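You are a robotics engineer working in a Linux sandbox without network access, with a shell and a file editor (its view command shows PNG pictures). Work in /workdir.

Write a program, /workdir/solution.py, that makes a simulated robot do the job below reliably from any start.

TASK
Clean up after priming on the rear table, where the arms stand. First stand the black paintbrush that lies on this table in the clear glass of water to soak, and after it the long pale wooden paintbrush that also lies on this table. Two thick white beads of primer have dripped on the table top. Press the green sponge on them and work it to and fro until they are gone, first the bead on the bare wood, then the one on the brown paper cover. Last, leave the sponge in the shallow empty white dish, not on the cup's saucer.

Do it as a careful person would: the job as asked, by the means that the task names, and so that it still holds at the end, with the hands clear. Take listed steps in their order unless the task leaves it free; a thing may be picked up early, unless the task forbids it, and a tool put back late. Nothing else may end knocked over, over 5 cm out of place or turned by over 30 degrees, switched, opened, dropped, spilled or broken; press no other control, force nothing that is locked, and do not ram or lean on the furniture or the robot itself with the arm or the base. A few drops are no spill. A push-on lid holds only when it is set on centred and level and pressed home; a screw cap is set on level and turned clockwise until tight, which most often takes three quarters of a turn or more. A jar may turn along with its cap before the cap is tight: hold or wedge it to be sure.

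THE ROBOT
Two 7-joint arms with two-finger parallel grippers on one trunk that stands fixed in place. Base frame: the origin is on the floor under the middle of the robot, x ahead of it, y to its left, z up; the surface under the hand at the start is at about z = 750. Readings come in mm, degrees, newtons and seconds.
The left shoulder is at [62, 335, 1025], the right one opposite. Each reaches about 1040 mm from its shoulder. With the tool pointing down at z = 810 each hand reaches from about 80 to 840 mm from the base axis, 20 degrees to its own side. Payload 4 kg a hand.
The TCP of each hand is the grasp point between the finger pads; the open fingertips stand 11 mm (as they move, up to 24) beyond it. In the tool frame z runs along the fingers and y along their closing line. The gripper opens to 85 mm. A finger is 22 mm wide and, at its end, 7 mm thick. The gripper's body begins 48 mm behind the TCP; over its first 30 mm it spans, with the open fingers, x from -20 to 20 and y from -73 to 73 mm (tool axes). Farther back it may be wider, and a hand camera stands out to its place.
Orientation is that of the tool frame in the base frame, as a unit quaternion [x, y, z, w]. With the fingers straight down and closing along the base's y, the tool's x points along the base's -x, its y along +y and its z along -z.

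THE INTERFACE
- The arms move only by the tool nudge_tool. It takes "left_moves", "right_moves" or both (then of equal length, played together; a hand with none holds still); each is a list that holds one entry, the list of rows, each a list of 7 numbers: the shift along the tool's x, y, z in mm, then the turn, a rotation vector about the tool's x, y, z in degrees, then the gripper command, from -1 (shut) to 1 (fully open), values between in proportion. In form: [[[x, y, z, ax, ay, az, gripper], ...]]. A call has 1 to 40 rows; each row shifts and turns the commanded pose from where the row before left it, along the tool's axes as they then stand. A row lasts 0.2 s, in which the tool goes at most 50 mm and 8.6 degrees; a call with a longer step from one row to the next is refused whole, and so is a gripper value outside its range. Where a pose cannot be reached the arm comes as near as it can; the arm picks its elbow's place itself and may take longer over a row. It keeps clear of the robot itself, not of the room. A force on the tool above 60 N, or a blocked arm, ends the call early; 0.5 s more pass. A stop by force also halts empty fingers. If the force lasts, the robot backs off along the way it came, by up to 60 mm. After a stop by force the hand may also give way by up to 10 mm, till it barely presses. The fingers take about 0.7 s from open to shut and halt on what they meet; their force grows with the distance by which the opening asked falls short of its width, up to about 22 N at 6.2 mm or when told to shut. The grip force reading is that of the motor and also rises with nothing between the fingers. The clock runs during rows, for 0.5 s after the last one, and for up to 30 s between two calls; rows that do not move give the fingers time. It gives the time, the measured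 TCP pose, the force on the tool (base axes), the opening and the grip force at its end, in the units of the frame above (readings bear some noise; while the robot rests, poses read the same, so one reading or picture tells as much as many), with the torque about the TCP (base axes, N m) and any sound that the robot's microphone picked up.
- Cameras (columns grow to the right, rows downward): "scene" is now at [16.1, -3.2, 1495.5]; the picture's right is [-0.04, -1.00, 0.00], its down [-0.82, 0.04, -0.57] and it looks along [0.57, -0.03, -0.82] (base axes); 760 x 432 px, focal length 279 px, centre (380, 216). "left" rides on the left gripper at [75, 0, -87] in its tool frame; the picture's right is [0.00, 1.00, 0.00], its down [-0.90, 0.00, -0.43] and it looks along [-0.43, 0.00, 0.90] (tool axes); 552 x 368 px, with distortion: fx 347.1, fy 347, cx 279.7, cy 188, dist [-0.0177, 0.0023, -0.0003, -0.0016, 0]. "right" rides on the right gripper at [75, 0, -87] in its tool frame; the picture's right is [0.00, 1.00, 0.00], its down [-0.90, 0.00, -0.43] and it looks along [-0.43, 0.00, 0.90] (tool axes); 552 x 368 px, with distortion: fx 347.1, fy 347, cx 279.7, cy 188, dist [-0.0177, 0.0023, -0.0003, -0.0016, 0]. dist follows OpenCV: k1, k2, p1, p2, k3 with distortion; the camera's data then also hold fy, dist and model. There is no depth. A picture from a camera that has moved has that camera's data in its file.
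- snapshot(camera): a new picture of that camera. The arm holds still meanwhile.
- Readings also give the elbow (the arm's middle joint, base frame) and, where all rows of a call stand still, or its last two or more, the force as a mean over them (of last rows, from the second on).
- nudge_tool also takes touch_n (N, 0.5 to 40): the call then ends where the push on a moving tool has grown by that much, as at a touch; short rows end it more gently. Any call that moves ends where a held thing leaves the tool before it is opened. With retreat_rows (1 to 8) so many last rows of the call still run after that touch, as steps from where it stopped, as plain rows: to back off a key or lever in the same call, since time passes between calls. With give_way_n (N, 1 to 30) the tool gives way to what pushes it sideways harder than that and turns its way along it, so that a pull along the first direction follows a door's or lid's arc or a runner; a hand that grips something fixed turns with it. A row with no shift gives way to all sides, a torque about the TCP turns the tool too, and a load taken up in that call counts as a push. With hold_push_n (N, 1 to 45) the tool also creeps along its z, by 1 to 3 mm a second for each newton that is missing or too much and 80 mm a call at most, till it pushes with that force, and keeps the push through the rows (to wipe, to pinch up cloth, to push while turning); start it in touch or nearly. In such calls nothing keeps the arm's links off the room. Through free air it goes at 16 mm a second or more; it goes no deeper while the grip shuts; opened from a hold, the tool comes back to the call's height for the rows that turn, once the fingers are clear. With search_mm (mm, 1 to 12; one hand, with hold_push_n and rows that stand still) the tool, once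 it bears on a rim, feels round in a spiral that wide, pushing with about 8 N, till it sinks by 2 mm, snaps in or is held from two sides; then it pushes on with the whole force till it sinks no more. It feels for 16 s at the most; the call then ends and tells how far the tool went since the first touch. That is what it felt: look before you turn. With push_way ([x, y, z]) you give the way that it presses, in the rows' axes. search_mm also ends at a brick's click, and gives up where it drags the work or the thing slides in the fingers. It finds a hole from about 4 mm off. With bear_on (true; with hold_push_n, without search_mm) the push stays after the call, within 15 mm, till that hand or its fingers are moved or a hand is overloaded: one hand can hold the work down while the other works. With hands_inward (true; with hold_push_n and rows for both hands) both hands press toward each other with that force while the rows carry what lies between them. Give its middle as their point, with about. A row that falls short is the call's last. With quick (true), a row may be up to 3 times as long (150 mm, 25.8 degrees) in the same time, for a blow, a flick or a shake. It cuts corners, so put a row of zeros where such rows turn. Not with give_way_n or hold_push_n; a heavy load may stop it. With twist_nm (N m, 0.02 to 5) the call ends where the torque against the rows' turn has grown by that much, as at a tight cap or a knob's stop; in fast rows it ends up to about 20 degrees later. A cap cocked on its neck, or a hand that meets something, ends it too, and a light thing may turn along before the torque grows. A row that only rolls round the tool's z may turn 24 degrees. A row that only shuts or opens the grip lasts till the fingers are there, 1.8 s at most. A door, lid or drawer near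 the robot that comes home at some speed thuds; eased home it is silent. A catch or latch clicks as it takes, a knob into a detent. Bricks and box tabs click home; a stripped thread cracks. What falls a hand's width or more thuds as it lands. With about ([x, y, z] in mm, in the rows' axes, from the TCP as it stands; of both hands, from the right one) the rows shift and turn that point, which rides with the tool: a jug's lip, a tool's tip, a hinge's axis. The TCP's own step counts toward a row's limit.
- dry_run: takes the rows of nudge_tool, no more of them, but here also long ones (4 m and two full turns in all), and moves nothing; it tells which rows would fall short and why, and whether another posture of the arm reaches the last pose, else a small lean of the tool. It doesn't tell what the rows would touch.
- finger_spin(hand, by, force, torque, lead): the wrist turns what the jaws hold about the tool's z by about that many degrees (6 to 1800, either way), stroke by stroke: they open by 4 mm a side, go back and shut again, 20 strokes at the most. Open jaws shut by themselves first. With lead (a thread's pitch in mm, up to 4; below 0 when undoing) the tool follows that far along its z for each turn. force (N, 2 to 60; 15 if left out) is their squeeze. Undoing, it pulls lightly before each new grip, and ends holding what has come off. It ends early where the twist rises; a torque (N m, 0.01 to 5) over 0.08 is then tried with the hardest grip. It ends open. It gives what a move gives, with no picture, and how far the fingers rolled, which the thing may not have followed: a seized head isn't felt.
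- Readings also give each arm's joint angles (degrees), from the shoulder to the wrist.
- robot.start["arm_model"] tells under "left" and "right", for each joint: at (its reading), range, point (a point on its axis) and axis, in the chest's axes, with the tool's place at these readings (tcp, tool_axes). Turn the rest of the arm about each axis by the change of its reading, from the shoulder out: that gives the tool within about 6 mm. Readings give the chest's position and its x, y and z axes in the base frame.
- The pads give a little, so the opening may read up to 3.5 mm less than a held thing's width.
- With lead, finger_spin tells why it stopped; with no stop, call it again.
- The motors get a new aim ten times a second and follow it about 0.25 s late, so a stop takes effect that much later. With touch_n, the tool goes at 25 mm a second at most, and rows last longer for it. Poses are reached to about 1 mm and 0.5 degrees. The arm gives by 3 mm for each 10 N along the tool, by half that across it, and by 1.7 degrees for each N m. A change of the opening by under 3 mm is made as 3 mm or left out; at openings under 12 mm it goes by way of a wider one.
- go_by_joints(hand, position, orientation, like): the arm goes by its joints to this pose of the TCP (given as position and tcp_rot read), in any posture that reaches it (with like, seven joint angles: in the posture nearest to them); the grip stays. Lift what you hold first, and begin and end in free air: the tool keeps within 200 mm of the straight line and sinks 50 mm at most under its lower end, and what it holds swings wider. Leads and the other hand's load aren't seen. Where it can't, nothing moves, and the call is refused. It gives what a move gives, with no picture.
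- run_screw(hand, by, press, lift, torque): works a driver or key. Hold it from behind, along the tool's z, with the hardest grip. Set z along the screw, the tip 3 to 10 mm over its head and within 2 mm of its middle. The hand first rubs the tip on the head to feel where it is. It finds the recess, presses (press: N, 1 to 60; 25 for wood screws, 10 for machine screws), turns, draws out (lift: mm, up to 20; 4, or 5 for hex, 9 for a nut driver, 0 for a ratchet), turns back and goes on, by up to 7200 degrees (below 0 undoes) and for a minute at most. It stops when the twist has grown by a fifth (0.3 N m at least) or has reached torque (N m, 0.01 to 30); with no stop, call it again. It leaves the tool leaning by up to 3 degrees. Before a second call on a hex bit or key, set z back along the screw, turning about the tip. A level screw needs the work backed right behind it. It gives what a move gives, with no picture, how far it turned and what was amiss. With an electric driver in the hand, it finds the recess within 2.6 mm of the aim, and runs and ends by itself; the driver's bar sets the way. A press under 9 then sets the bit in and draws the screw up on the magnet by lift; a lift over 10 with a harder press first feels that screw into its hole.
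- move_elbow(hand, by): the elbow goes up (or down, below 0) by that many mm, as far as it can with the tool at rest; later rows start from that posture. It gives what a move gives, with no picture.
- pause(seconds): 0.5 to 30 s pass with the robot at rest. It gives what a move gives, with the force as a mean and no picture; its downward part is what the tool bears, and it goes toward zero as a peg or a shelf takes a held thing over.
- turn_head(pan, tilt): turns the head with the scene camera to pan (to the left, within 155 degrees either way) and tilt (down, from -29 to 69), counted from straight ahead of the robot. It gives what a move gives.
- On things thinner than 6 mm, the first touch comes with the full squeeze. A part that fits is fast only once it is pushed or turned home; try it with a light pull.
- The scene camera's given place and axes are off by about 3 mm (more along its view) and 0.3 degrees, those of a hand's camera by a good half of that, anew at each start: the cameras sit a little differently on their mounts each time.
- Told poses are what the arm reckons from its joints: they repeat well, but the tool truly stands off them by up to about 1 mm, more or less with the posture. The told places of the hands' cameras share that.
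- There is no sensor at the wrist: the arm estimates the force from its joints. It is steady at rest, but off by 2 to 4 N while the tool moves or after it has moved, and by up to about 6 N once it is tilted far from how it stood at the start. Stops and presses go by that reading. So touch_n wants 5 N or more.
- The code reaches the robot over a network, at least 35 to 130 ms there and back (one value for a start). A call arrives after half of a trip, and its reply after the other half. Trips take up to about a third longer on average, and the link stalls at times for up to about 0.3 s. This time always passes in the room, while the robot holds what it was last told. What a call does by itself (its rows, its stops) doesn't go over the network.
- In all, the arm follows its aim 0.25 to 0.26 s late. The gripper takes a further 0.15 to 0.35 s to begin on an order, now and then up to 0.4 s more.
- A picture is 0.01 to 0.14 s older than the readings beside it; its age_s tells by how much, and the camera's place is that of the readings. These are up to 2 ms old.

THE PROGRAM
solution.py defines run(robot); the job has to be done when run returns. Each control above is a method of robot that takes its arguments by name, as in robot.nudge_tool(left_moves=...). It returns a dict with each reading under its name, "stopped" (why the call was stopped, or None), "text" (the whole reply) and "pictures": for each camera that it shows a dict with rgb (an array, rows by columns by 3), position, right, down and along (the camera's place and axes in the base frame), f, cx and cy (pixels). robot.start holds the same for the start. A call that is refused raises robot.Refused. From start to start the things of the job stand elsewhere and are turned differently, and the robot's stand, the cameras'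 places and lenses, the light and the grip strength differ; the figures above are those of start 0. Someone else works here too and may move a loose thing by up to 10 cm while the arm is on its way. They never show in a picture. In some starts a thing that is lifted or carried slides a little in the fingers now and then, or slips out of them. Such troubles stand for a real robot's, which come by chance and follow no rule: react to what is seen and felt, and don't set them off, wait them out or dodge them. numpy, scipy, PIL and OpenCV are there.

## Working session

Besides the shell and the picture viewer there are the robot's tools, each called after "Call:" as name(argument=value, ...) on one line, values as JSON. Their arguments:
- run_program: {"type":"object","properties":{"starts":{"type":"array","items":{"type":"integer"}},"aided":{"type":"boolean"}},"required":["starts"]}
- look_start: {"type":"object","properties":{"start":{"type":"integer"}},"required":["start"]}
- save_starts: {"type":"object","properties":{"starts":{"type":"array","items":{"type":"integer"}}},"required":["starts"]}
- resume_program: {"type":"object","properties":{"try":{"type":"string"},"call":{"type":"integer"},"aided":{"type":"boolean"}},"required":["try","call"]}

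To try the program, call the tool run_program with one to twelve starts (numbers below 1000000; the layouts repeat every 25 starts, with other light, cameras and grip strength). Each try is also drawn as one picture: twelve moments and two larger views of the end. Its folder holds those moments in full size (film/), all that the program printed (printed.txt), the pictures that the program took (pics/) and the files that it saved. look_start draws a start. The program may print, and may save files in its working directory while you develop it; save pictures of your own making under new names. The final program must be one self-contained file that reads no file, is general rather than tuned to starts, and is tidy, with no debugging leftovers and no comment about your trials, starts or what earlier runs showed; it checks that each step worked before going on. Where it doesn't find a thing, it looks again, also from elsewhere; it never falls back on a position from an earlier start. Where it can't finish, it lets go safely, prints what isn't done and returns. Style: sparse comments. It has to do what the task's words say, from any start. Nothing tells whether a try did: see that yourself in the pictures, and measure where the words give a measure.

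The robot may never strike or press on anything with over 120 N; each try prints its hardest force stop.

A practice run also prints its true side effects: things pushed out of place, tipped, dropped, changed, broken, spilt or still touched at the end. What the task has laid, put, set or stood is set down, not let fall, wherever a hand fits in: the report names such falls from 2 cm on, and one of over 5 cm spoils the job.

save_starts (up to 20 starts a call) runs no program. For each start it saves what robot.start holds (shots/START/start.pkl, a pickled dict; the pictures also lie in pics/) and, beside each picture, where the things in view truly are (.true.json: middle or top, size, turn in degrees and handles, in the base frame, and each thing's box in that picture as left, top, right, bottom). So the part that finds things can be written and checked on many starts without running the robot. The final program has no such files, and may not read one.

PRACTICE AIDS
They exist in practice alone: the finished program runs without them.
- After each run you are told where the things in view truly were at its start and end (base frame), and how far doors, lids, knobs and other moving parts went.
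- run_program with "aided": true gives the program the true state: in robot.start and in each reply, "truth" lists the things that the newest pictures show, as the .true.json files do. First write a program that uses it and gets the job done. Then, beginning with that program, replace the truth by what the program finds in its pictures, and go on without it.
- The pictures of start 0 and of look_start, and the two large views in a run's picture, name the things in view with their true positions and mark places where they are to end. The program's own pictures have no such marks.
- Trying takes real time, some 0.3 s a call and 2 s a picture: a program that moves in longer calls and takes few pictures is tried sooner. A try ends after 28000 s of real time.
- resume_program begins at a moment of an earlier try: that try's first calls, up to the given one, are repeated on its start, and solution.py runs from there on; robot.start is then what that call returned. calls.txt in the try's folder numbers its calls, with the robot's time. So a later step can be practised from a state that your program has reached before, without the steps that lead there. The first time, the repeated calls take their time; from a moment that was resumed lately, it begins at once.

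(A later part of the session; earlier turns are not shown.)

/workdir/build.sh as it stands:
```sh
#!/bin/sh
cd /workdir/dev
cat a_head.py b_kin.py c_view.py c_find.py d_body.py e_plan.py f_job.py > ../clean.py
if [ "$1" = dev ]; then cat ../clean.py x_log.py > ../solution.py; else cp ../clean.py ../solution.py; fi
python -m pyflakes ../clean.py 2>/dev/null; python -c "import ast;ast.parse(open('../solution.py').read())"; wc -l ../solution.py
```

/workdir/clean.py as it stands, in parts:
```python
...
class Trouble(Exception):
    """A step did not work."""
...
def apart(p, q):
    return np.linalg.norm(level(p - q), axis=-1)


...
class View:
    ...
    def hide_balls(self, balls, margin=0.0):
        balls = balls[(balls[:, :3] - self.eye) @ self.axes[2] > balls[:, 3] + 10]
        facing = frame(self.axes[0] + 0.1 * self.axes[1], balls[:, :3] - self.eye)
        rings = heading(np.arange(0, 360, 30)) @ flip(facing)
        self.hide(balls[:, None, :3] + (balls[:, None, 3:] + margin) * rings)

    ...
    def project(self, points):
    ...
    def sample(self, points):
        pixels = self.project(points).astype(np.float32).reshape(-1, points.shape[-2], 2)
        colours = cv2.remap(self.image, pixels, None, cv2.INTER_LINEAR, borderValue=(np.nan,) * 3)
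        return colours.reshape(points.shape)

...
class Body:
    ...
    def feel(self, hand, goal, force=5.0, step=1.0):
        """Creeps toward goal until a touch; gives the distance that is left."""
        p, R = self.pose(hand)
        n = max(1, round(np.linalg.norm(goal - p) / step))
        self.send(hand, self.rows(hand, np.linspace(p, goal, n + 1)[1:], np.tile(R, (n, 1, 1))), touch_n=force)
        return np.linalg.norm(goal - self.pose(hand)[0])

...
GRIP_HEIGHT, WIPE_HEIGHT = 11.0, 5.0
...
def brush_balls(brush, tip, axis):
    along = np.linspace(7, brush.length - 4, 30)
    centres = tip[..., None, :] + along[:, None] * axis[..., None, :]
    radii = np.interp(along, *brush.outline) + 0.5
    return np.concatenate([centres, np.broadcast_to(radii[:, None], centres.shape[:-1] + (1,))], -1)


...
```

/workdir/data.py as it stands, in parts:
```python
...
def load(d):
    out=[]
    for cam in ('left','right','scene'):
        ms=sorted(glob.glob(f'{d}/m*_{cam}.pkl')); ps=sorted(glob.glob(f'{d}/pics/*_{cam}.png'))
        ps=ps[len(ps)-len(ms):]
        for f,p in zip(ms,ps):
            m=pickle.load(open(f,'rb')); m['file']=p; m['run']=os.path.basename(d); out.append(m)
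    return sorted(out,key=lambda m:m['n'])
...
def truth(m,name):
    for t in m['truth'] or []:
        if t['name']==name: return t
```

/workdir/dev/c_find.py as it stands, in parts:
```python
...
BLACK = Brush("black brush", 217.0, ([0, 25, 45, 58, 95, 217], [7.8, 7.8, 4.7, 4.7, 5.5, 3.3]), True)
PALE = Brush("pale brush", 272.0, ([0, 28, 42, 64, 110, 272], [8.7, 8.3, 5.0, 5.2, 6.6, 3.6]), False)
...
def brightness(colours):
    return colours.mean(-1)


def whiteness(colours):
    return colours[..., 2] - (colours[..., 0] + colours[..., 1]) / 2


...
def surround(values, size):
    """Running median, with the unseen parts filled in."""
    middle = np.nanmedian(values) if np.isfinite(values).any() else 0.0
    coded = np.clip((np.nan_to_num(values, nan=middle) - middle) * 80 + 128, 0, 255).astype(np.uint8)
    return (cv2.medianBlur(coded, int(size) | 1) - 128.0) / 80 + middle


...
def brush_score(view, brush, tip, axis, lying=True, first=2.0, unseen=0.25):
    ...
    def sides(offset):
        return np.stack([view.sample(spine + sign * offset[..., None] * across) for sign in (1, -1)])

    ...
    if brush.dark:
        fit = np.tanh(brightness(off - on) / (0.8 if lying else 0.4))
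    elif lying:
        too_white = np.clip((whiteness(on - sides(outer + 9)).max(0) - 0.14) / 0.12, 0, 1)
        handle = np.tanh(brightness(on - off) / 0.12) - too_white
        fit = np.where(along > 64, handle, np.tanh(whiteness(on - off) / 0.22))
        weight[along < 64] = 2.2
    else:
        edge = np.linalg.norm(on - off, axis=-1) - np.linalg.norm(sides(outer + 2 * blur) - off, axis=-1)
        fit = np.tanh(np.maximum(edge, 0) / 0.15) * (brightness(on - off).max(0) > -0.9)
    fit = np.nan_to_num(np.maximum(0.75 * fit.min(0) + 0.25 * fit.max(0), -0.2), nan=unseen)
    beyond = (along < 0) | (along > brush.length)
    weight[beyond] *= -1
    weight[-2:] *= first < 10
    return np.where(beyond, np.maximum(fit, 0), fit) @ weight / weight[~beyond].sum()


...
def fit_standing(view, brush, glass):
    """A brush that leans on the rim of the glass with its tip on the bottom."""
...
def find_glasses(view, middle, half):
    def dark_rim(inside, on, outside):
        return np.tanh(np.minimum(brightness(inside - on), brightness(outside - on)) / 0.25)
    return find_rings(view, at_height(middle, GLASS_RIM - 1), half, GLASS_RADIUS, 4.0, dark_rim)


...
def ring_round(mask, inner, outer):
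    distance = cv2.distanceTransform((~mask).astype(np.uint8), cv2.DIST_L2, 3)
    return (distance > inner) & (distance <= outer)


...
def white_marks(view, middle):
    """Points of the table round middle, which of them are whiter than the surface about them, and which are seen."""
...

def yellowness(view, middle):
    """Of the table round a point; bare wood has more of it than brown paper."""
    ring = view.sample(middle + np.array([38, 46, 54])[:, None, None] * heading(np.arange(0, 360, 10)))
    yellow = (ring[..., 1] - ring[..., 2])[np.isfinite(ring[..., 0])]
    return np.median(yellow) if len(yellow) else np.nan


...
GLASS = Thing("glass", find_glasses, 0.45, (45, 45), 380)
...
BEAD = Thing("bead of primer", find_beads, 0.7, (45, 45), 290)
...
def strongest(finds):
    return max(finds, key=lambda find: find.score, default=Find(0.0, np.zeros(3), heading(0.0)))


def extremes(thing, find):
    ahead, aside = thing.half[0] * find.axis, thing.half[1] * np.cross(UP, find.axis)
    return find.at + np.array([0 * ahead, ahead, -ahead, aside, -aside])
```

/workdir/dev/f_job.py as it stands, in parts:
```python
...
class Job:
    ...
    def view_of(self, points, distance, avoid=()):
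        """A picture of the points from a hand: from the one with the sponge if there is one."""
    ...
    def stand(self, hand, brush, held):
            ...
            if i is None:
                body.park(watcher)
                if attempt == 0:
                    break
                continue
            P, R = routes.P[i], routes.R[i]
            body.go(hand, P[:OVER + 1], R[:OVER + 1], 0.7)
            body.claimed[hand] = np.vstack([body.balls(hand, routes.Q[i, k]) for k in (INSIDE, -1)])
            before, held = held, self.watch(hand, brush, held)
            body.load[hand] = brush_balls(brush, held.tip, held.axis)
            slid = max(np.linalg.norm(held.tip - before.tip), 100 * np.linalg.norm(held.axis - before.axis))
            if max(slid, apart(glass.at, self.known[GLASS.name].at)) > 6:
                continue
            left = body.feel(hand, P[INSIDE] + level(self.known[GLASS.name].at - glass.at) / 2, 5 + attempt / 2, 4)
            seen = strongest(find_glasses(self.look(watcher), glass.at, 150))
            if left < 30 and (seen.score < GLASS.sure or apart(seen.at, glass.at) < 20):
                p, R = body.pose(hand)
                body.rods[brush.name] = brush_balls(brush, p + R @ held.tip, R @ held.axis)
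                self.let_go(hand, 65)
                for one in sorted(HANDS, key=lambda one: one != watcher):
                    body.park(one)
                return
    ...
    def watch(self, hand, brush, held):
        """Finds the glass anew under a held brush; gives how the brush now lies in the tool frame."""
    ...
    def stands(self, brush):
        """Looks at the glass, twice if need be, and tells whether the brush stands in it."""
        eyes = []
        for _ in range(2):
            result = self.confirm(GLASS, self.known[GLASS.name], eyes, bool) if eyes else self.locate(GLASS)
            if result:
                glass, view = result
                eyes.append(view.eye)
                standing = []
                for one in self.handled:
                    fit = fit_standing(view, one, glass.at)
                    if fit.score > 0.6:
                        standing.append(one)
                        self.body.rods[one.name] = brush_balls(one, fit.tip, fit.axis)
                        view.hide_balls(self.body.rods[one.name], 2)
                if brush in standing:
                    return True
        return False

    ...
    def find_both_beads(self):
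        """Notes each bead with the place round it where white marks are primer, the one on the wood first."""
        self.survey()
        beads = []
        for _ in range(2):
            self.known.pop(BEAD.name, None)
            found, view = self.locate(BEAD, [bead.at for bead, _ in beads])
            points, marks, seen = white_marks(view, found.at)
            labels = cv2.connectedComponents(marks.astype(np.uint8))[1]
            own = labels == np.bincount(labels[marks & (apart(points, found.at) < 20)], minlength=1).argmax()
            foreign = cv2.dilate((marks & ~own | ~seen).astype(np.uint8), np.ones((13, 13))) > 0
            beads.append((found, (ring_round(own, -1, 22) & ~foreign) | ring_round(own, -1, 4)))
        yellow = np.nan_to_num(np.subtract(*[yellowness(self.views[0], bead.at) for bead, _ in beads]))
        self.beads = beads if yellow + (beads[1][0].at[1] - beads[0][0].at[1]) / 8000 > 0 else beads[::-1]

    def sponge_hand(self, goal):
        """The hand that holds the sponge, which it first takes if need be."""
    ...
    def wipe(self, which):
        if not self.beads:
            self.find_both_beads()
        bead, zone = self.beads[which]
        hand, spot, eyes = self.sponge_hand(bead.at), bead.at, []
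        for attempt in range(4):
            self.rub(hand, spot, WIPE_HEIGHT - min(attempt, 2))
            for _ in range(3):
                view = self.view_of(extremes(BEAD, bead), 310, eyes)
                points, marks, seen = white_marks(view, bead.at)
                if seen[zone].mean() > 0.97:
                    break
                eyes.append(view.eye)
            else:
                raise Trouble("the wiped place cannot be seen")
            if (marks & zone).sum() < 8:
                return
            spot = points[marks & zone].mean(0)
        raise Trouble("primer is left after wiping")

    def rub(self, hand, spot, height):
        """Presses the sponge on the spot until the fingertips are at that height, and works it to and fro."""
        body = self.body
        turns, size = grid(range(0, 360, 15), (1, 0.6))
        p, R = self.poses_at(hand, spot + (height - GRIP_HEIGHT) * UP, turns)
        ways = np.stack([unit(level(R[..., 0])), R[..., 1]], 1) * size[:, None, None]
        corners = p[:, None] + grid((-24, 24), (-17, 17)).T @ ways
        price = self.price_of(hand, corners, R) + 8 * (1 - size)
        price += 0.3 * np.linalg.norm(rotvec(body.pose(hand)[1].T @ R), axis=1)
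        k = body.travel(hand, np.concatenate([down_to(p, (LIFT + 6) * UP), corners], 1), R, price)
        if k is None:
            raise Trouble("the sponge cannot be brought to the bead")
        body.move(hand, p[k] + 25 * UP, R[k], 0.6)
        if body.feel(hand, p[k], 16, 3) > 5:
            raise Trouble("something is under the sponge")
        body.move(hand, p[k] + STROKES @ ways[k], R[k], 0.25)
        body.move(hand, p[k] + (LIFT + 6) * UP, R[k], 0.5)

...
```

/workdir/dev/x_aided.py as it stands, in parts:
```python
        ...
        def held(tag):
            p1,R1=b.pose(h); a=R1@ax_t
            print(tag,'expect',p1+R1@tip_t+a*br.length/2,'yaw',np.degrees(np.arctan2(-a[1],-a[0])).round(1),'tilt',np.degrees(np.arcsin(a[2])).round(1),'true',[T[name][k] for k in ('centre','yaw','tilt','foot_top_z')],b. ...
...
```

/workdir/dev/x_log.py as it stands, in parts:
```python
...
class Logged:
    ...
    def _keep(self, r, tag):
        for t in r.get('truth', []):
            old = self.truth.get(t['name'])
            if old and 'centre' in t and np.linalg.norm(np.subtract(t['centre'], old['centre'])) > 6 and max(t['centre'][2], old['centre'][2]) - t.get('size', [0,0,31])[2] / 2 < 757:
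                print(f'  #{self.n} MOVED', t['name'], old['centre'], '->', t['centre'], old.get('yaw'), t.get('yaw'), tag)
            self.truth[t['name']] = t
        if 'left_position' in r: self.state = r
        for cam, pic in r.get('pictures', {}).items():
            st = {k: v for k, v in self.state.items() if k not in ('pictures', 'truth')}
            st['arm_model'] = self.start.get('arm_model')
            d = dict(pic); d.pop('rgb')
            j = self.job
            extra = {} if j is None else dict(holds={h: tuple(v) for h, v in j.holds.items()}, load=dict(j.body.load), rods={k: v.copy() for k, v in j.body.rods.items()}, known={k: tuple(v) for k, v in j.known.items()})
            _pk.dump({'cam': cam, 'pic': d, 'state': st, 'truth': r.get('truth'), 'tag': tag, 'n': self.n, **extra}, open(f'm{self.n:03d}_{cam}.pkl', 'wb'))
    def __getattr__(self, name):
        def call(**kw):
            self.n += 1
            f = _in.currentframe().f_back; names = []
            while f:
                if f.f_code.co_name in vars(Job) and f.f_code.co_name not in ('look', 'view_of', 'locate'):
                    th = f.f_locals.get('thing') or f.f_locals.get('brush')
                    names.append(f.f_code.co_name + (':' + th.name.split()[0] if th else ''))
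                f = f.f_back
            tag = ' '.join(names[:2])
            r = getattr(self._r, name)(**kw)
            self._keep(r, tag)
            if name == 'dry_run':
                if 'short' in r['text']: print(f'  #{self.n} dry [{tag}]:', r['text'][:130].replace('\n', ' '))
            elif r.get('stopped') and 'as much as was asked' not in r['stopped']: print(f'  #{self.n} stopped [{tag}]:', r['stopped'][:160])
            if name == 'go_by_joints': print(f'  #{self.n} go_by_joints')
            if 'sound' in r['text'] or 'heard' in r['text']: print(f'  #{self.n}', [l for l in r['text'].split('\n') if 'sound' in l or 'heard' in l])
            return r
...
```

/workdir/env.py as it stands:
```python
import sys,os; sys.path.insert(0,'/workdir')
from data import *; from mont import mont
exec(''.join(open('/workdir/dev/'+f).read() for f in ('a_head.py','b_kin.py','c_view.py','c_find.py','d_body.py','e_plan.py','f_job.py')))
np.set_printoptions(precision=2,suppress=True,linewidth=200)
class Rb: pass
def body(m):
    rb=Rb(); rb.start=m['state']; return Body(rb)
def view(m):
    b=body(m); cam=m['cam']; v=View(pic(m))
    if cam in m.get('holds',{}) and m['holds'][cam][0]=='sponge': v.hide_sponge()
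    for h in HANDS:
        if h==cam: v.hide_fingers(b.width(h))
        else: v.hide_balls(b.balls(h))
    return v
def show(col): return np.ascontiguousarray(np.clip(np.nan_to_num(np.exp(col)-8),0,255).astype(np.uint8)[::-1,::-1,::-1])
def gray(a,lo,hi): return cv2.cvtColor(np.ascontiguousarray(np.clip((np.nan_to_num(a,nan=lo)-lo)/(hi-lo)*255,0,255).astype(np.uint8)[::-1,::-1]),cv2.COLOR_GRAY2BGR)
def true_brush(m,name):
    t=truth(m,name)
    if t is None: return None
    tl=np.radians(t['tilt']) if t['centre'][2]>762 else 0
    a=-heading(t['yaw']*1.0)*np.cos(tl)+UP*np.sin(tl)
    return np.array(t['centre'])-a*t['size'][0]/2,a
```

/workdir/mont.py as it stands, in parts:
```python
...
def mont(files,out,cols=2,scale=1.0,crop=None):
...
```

View /workdir/view/a.png

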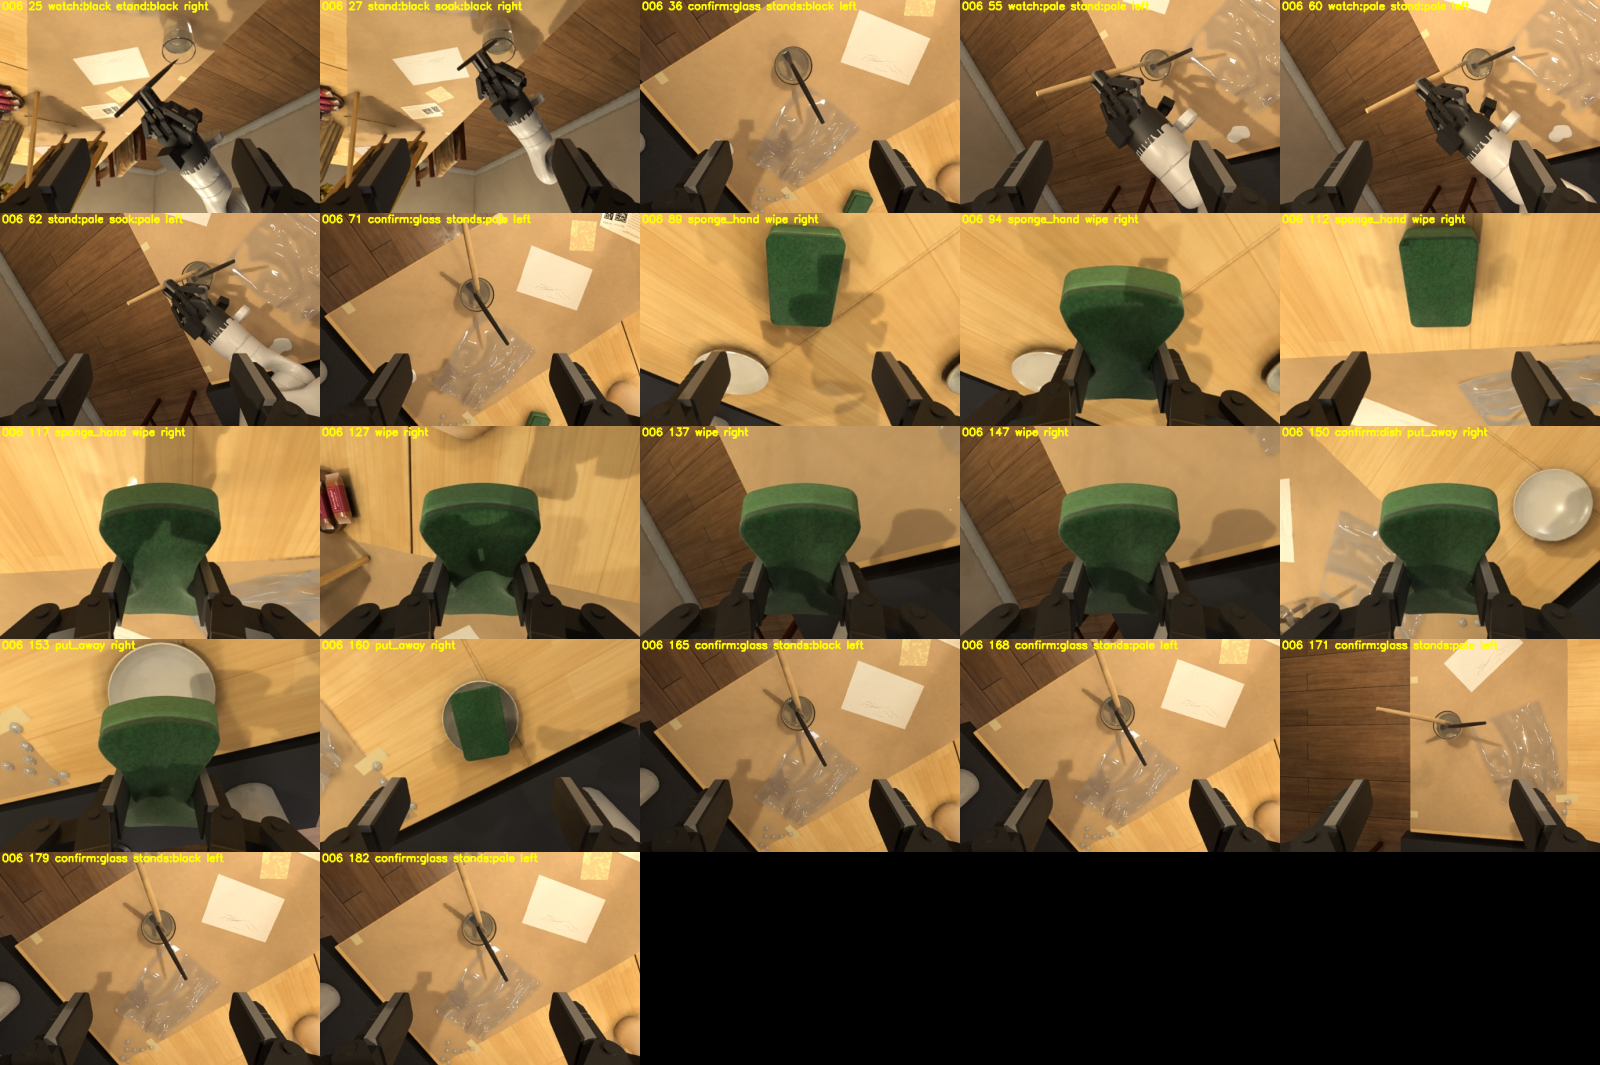

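```bash
cd /workdir; python - <<'E'
from env import *
ims=[cv2.imread(f) for f in sorted(glob.glob('runs/006_start0/marks*.png'))]
for m in load('runs/006_start0'):
    if m['n'] in (71,165,171):
        v=view(m); g=np.array(m['known']['glass'][1]); im=cv2.imread(m['file'])
        fb=fit_standing(v,BLACK,g); v.hide_balls(brush_balls(BLACK,fb.tip,fb.axis),2)
        fp=fit_standing(v,PALE,g); t,a=true_brush(m,'bristle paintbrush')
        print(m['n'],v.eye,fp,t,a,truth(m,'bristle paintbrush'))
        for tip,ax,c in ((fp.tip,fp.axis,(0,0,255)),(t,a,(0,255,0))):
            for q in v.project(tip+np.arange(0,273,17)[:,None]*ax): cv2.circle(im,tuple(q.round().astype(int)),1,c,-1)
        ims.append(im)
mont(ims,'view/a.png',3,1)
E
```

```text
71 [ 498.6  362.2 1298.2] Fit(score=np.float64(0.6610139939453332), tip=array([529.26, 277.99, 760.  ]), axis=array([-0.13,  0.35,  0.93])) [551.84 312.24 745.5 ] [0.02 0.19 0.98] {'name': 'bristle paintbrush', 'centre': [555.0, 338.0, 879.0], 'size': [272.0, 18.0, 13.0], 'yaw': -97.0, 'tilt': 79, 'foot_top_z': [761.0, 997.0]}
165 [ 537.2  362.7 1297.5] Fit(score=np.float64(0.508075647972404), tip=array([535.73, 261.75, 760.  ]), axis=array([-0.13,  0.52,  0.85])) [551.84 312.24 745.5 ] [0.02 0.19 0.98] {'name': 'bristle paintbrush', 'centre': [555.0, 338.0, 879.0], 'size': [272.0, 18.0, 13.0], 'yaw': -97.0, 'tilt': 79, 'foot_top_z': [761.0, 997.0]}
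171 [ 488.4  198.8 1389. ] Fit(score=np.float64(0.5584538456413054), tip=array([544.3, 267.4, 760. ]), axis=array([0.06, 0.49, 0.87])) [551.84 312.24 745.5 ] [0.02 0.19 0.98] {'name': 'bristle paintbrush', 'centre': [555.0, 338.0, 879.0], 'size': [272.0, 18.0, 13.0], 'yaw': -97.0, 'tilt': 79, 'foot_top_z': [761.0, 997.0]}
```

View /workdir/view/a.png

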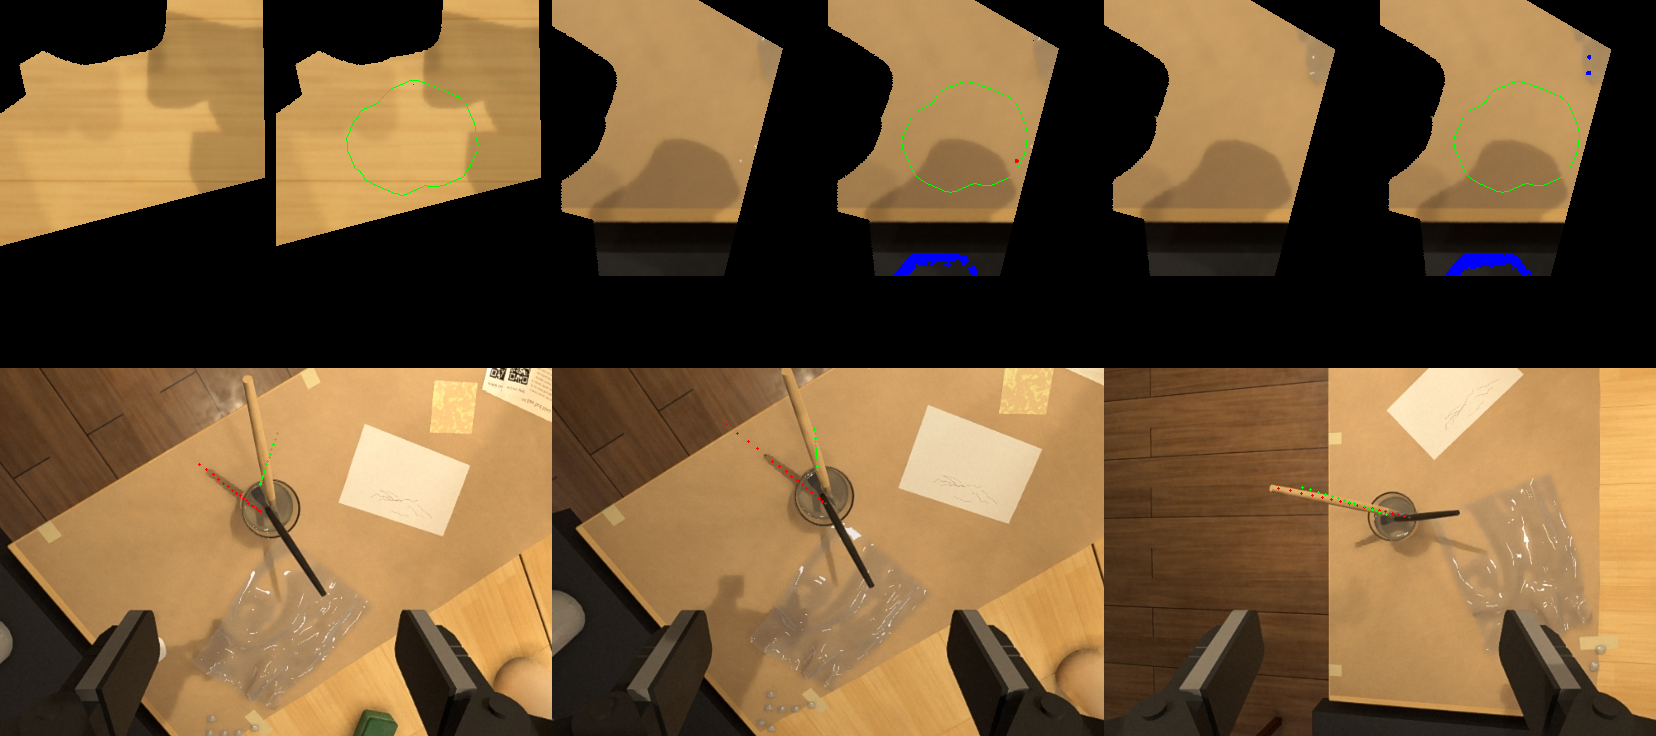

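```bash
cd /workdir; cat > sub.py <<'E'
def sub(f,a,b):
    f='/workdir/dev/'+f; s=open(f).read(); assert s.count(a)==1,(f,a,s.count(a)); open(f,'w').write(s.replace(a,b,1))
E
python - <<'E'
from sub import sub
sub('c_find.py','''        edge = np.linalg.norm(on - off, axis=-1) - np.linalg.norm(sides(outer + 2 * blur) - off, axis=-1)
        fit = np.tanh(np.maximum(edge, 0) / 0.15) * (brightness(on - off).max(0) > -0.9)
''','''        step = np.stack([on, sides(0.4 * half)]) - off
        edge = np.maximum(brightness(step), -whiteness(step) - 0.05).max(0)
        fit = np.tanh(np.maximum(edge - 0.7 * np.abs(brightness(sides(outer + 2 * blur) - off)), 0) / 0.1)
''')
sub('f_job.py','''            before, held = held, self.watch(hand, brush, held)
            body.load[hand] = brush_balls(brush, held.tip, held.axis)
            slid = max(np.linalg.norm(held.tip - before.tip), 100 * np.linalg.norm(held.axis - before.axis))
            if max(slid, apart(glass.at, self.known[GLASS.name].at)) > 6:
                continue
''','''            now = self.watch(hand, brush, held)
            if max(np.linalg.norm(now.tip - held.tip), 130 * np.linalg.norm(now.axis - held.axis)) > 9:
                held, body.load[hand] = now, brush_balls(brush, now.tip, now.axis)
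                continue
            if apart(glass.at, self.known[GLASS.name].at) > 7:
                continue
''')
sub('f_job.py','''        if body.feel(hand, p[k], 16, 3) > 5:''','''        if body.feel(hand, p[k], 16, 3) > 12:''')
sub('f_job.py','''            foreign = cv2.dilate((marks & ~own | ~seen).astype(np.uint8), np.ones((13, 13))) > 0
            beads.append((found, (ring_round(own, -1, 22) & ~foreign) | ring_round(own, -1, 4)))
''','''            near = ring_round(own, -1, 4)
            foreign = ring_round((marks | ~seen | off_plain(view, points)) & ~near, -1, 8)
            beads.append((found, near | (apart(points, found.at) < 66) & ~foreign))
''')
sub('f_job.py','''        hand, spot, eyes = self.sponge_hand(bead.at), bead.at, []
        for attempt in range(4):
            self.rub(hand, spot, WIPE_HEIGHT - min(attempt, 2))
            for _ in range(3):
                view = self.view_of(extremes(BEAD, bead), 310, eyes)
                points, marks, seen = white_marks(view, bead.at)
                if seen[zone].mean() > 0.97:
                    break
                eyes.append(view.eye)
            else:
                raise Trouble("the wiped place cannot be seen")
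            if (marks & zone).sum() < 8:
                return
            spot = points[marks & zone].mean(0)
        raise Trouble("primer is left after wiping")
''','''        hand, spot = self.sponge_hand(bead.at), bead.at
        for attempt in range(4):
            self.rub(hand, spot, WIPE_HEIGHT - min(attempt, 2))
            left = self.primer_left(bead, zone)
            if len(left) < 6:
                return
            spot = np.median(left, 0)
        raise Trouble("primer is left after wiping")

    def primer_left(self, bead, zone):
        """The points of the zone that are still white, from as many looks as it takes to see it all."""
        unseen, white, wanted = zone.copy(), np.zeros_like(zone), extremes(BEAD, bead)
        for _ in range(4):
            points, marks, seen = white_marks(self.view_of(wanted, 350), bead.at)
            white |= marks & unseen
            unseen &= ~seen
            if unseen.sum() < 0.03 * zone.sum():
                return points[white]
            wanted = points[unseen][::unseen.sum() // 12]
        raise Trouble("the wiped place cannot be seen")
''')
sub('c_find.py','''def yellowness(''','''def off_plain(view, points):
    """Where the surface differs in hue from that about it: film, tape and the table's edge."""
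    colours = cv2.GaussianBlur(view.sample(points), (0, 0), 1.5)
    return np.abs(whiteness(colours) - surround(whiteness(colours), 161)) > 0.09


def yellowness(''')
sub('x_log.py',"if old and 'centre' in t and","if old and t['name'] not in ('glass pebble', 'code card') and tag[:3] != 'rub' and 'centre' in t and")
sub('x_log.py',"            if name == 'go_by_joints'","            if tag.startswith('rub') and name == 'nudge_tool' and len(kw['right_moves'][0] if 'right_moves' in kw else []) > 25: print('   rub z', r['right_position'][2] - self.job.holds['right'].offset[2] - 750 + GRIP_HEIGHT, r['right_ft_force'])\n            if name == 'go_by_joints'")
E
./build.sh dev; python - <<'E'
from env import *
for d in ('006_start0','005_start11','003_start0'):
  for m in load('runs/'+d):
    if m['tag'].startswith(('confirm:glass','top')):
        v=view(m); g=strongest(find_glasses(v,np.array(truth(m,'brush water glass')['centre'],float),50)).at
        fb=fit_standing(v,BLACK,g)
        if fb.score>.6: v.hide_balls(brush_balls(BLACK,fb.tip,fb.axis),2)
        fp=fit_standing(v,PALE,g); t=truth(m,'bristle paintbrush')
        print(d,m['n'],round(fb.score,2),round(fp.score,2),fp.tip+fp.axis*136,t and t['centre'])
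E
```

```text
1468 ../solution.py
006_start0 9 0.07 0.26 [504.48 251.1  880.79] [598.0, -395.0, 756.0]
006_start0 36 0.95 0.28 [528.71 241.55 888.11] [598.0, -395.0, 756.0]
006_start0 71 0.95 0.65 [556.87 332.57 871.53] [555.0, 338.0, 879.0]
006_start0 165 0.96 0.63 [555.88 332.49 877.74] [555.0, 338.0, 879.0]
006_start0 168 0.95 0.62 [555.61 332.37 869.15] [555.0, 338.0, 879.0]
006_start0 171 0.9 0.68 [556.27 333.96 873.06] [555.0, 338.0, 879.0]
006_start0 179 0.96 0.65 [555.75 331.78 881.87] [555.0, 338.0, 879.0]
006_start0 182 0.96 0.64 [555.35 331.22 882.9 ] [555.0, 338.0, 879.0]
005_start11 57 0.96 0.33 [314.79 273.67 886.01] [467.0, -287.0, 756.0]
005_start11 94 0.96 0.5 [388.9  332.01 880.68] [386.0, 335.0, 875.0]
003_start0 57 0.99 0.31 [506.68 251.4  883.45] None
003_start0 94 0.99 0.76 [550.16 334.55 872.13] [550.0, 336.0, 875.0]
```

```bash
cd /workdir; python - <<'E'
from sub import sub
sub('f_job.py','if fit.score > 0.6:\n','if fit.score > (0.6 if one.dark else 0.43):\n')
E
./build.sh dev
```

```text
1468 ../solution.py
```

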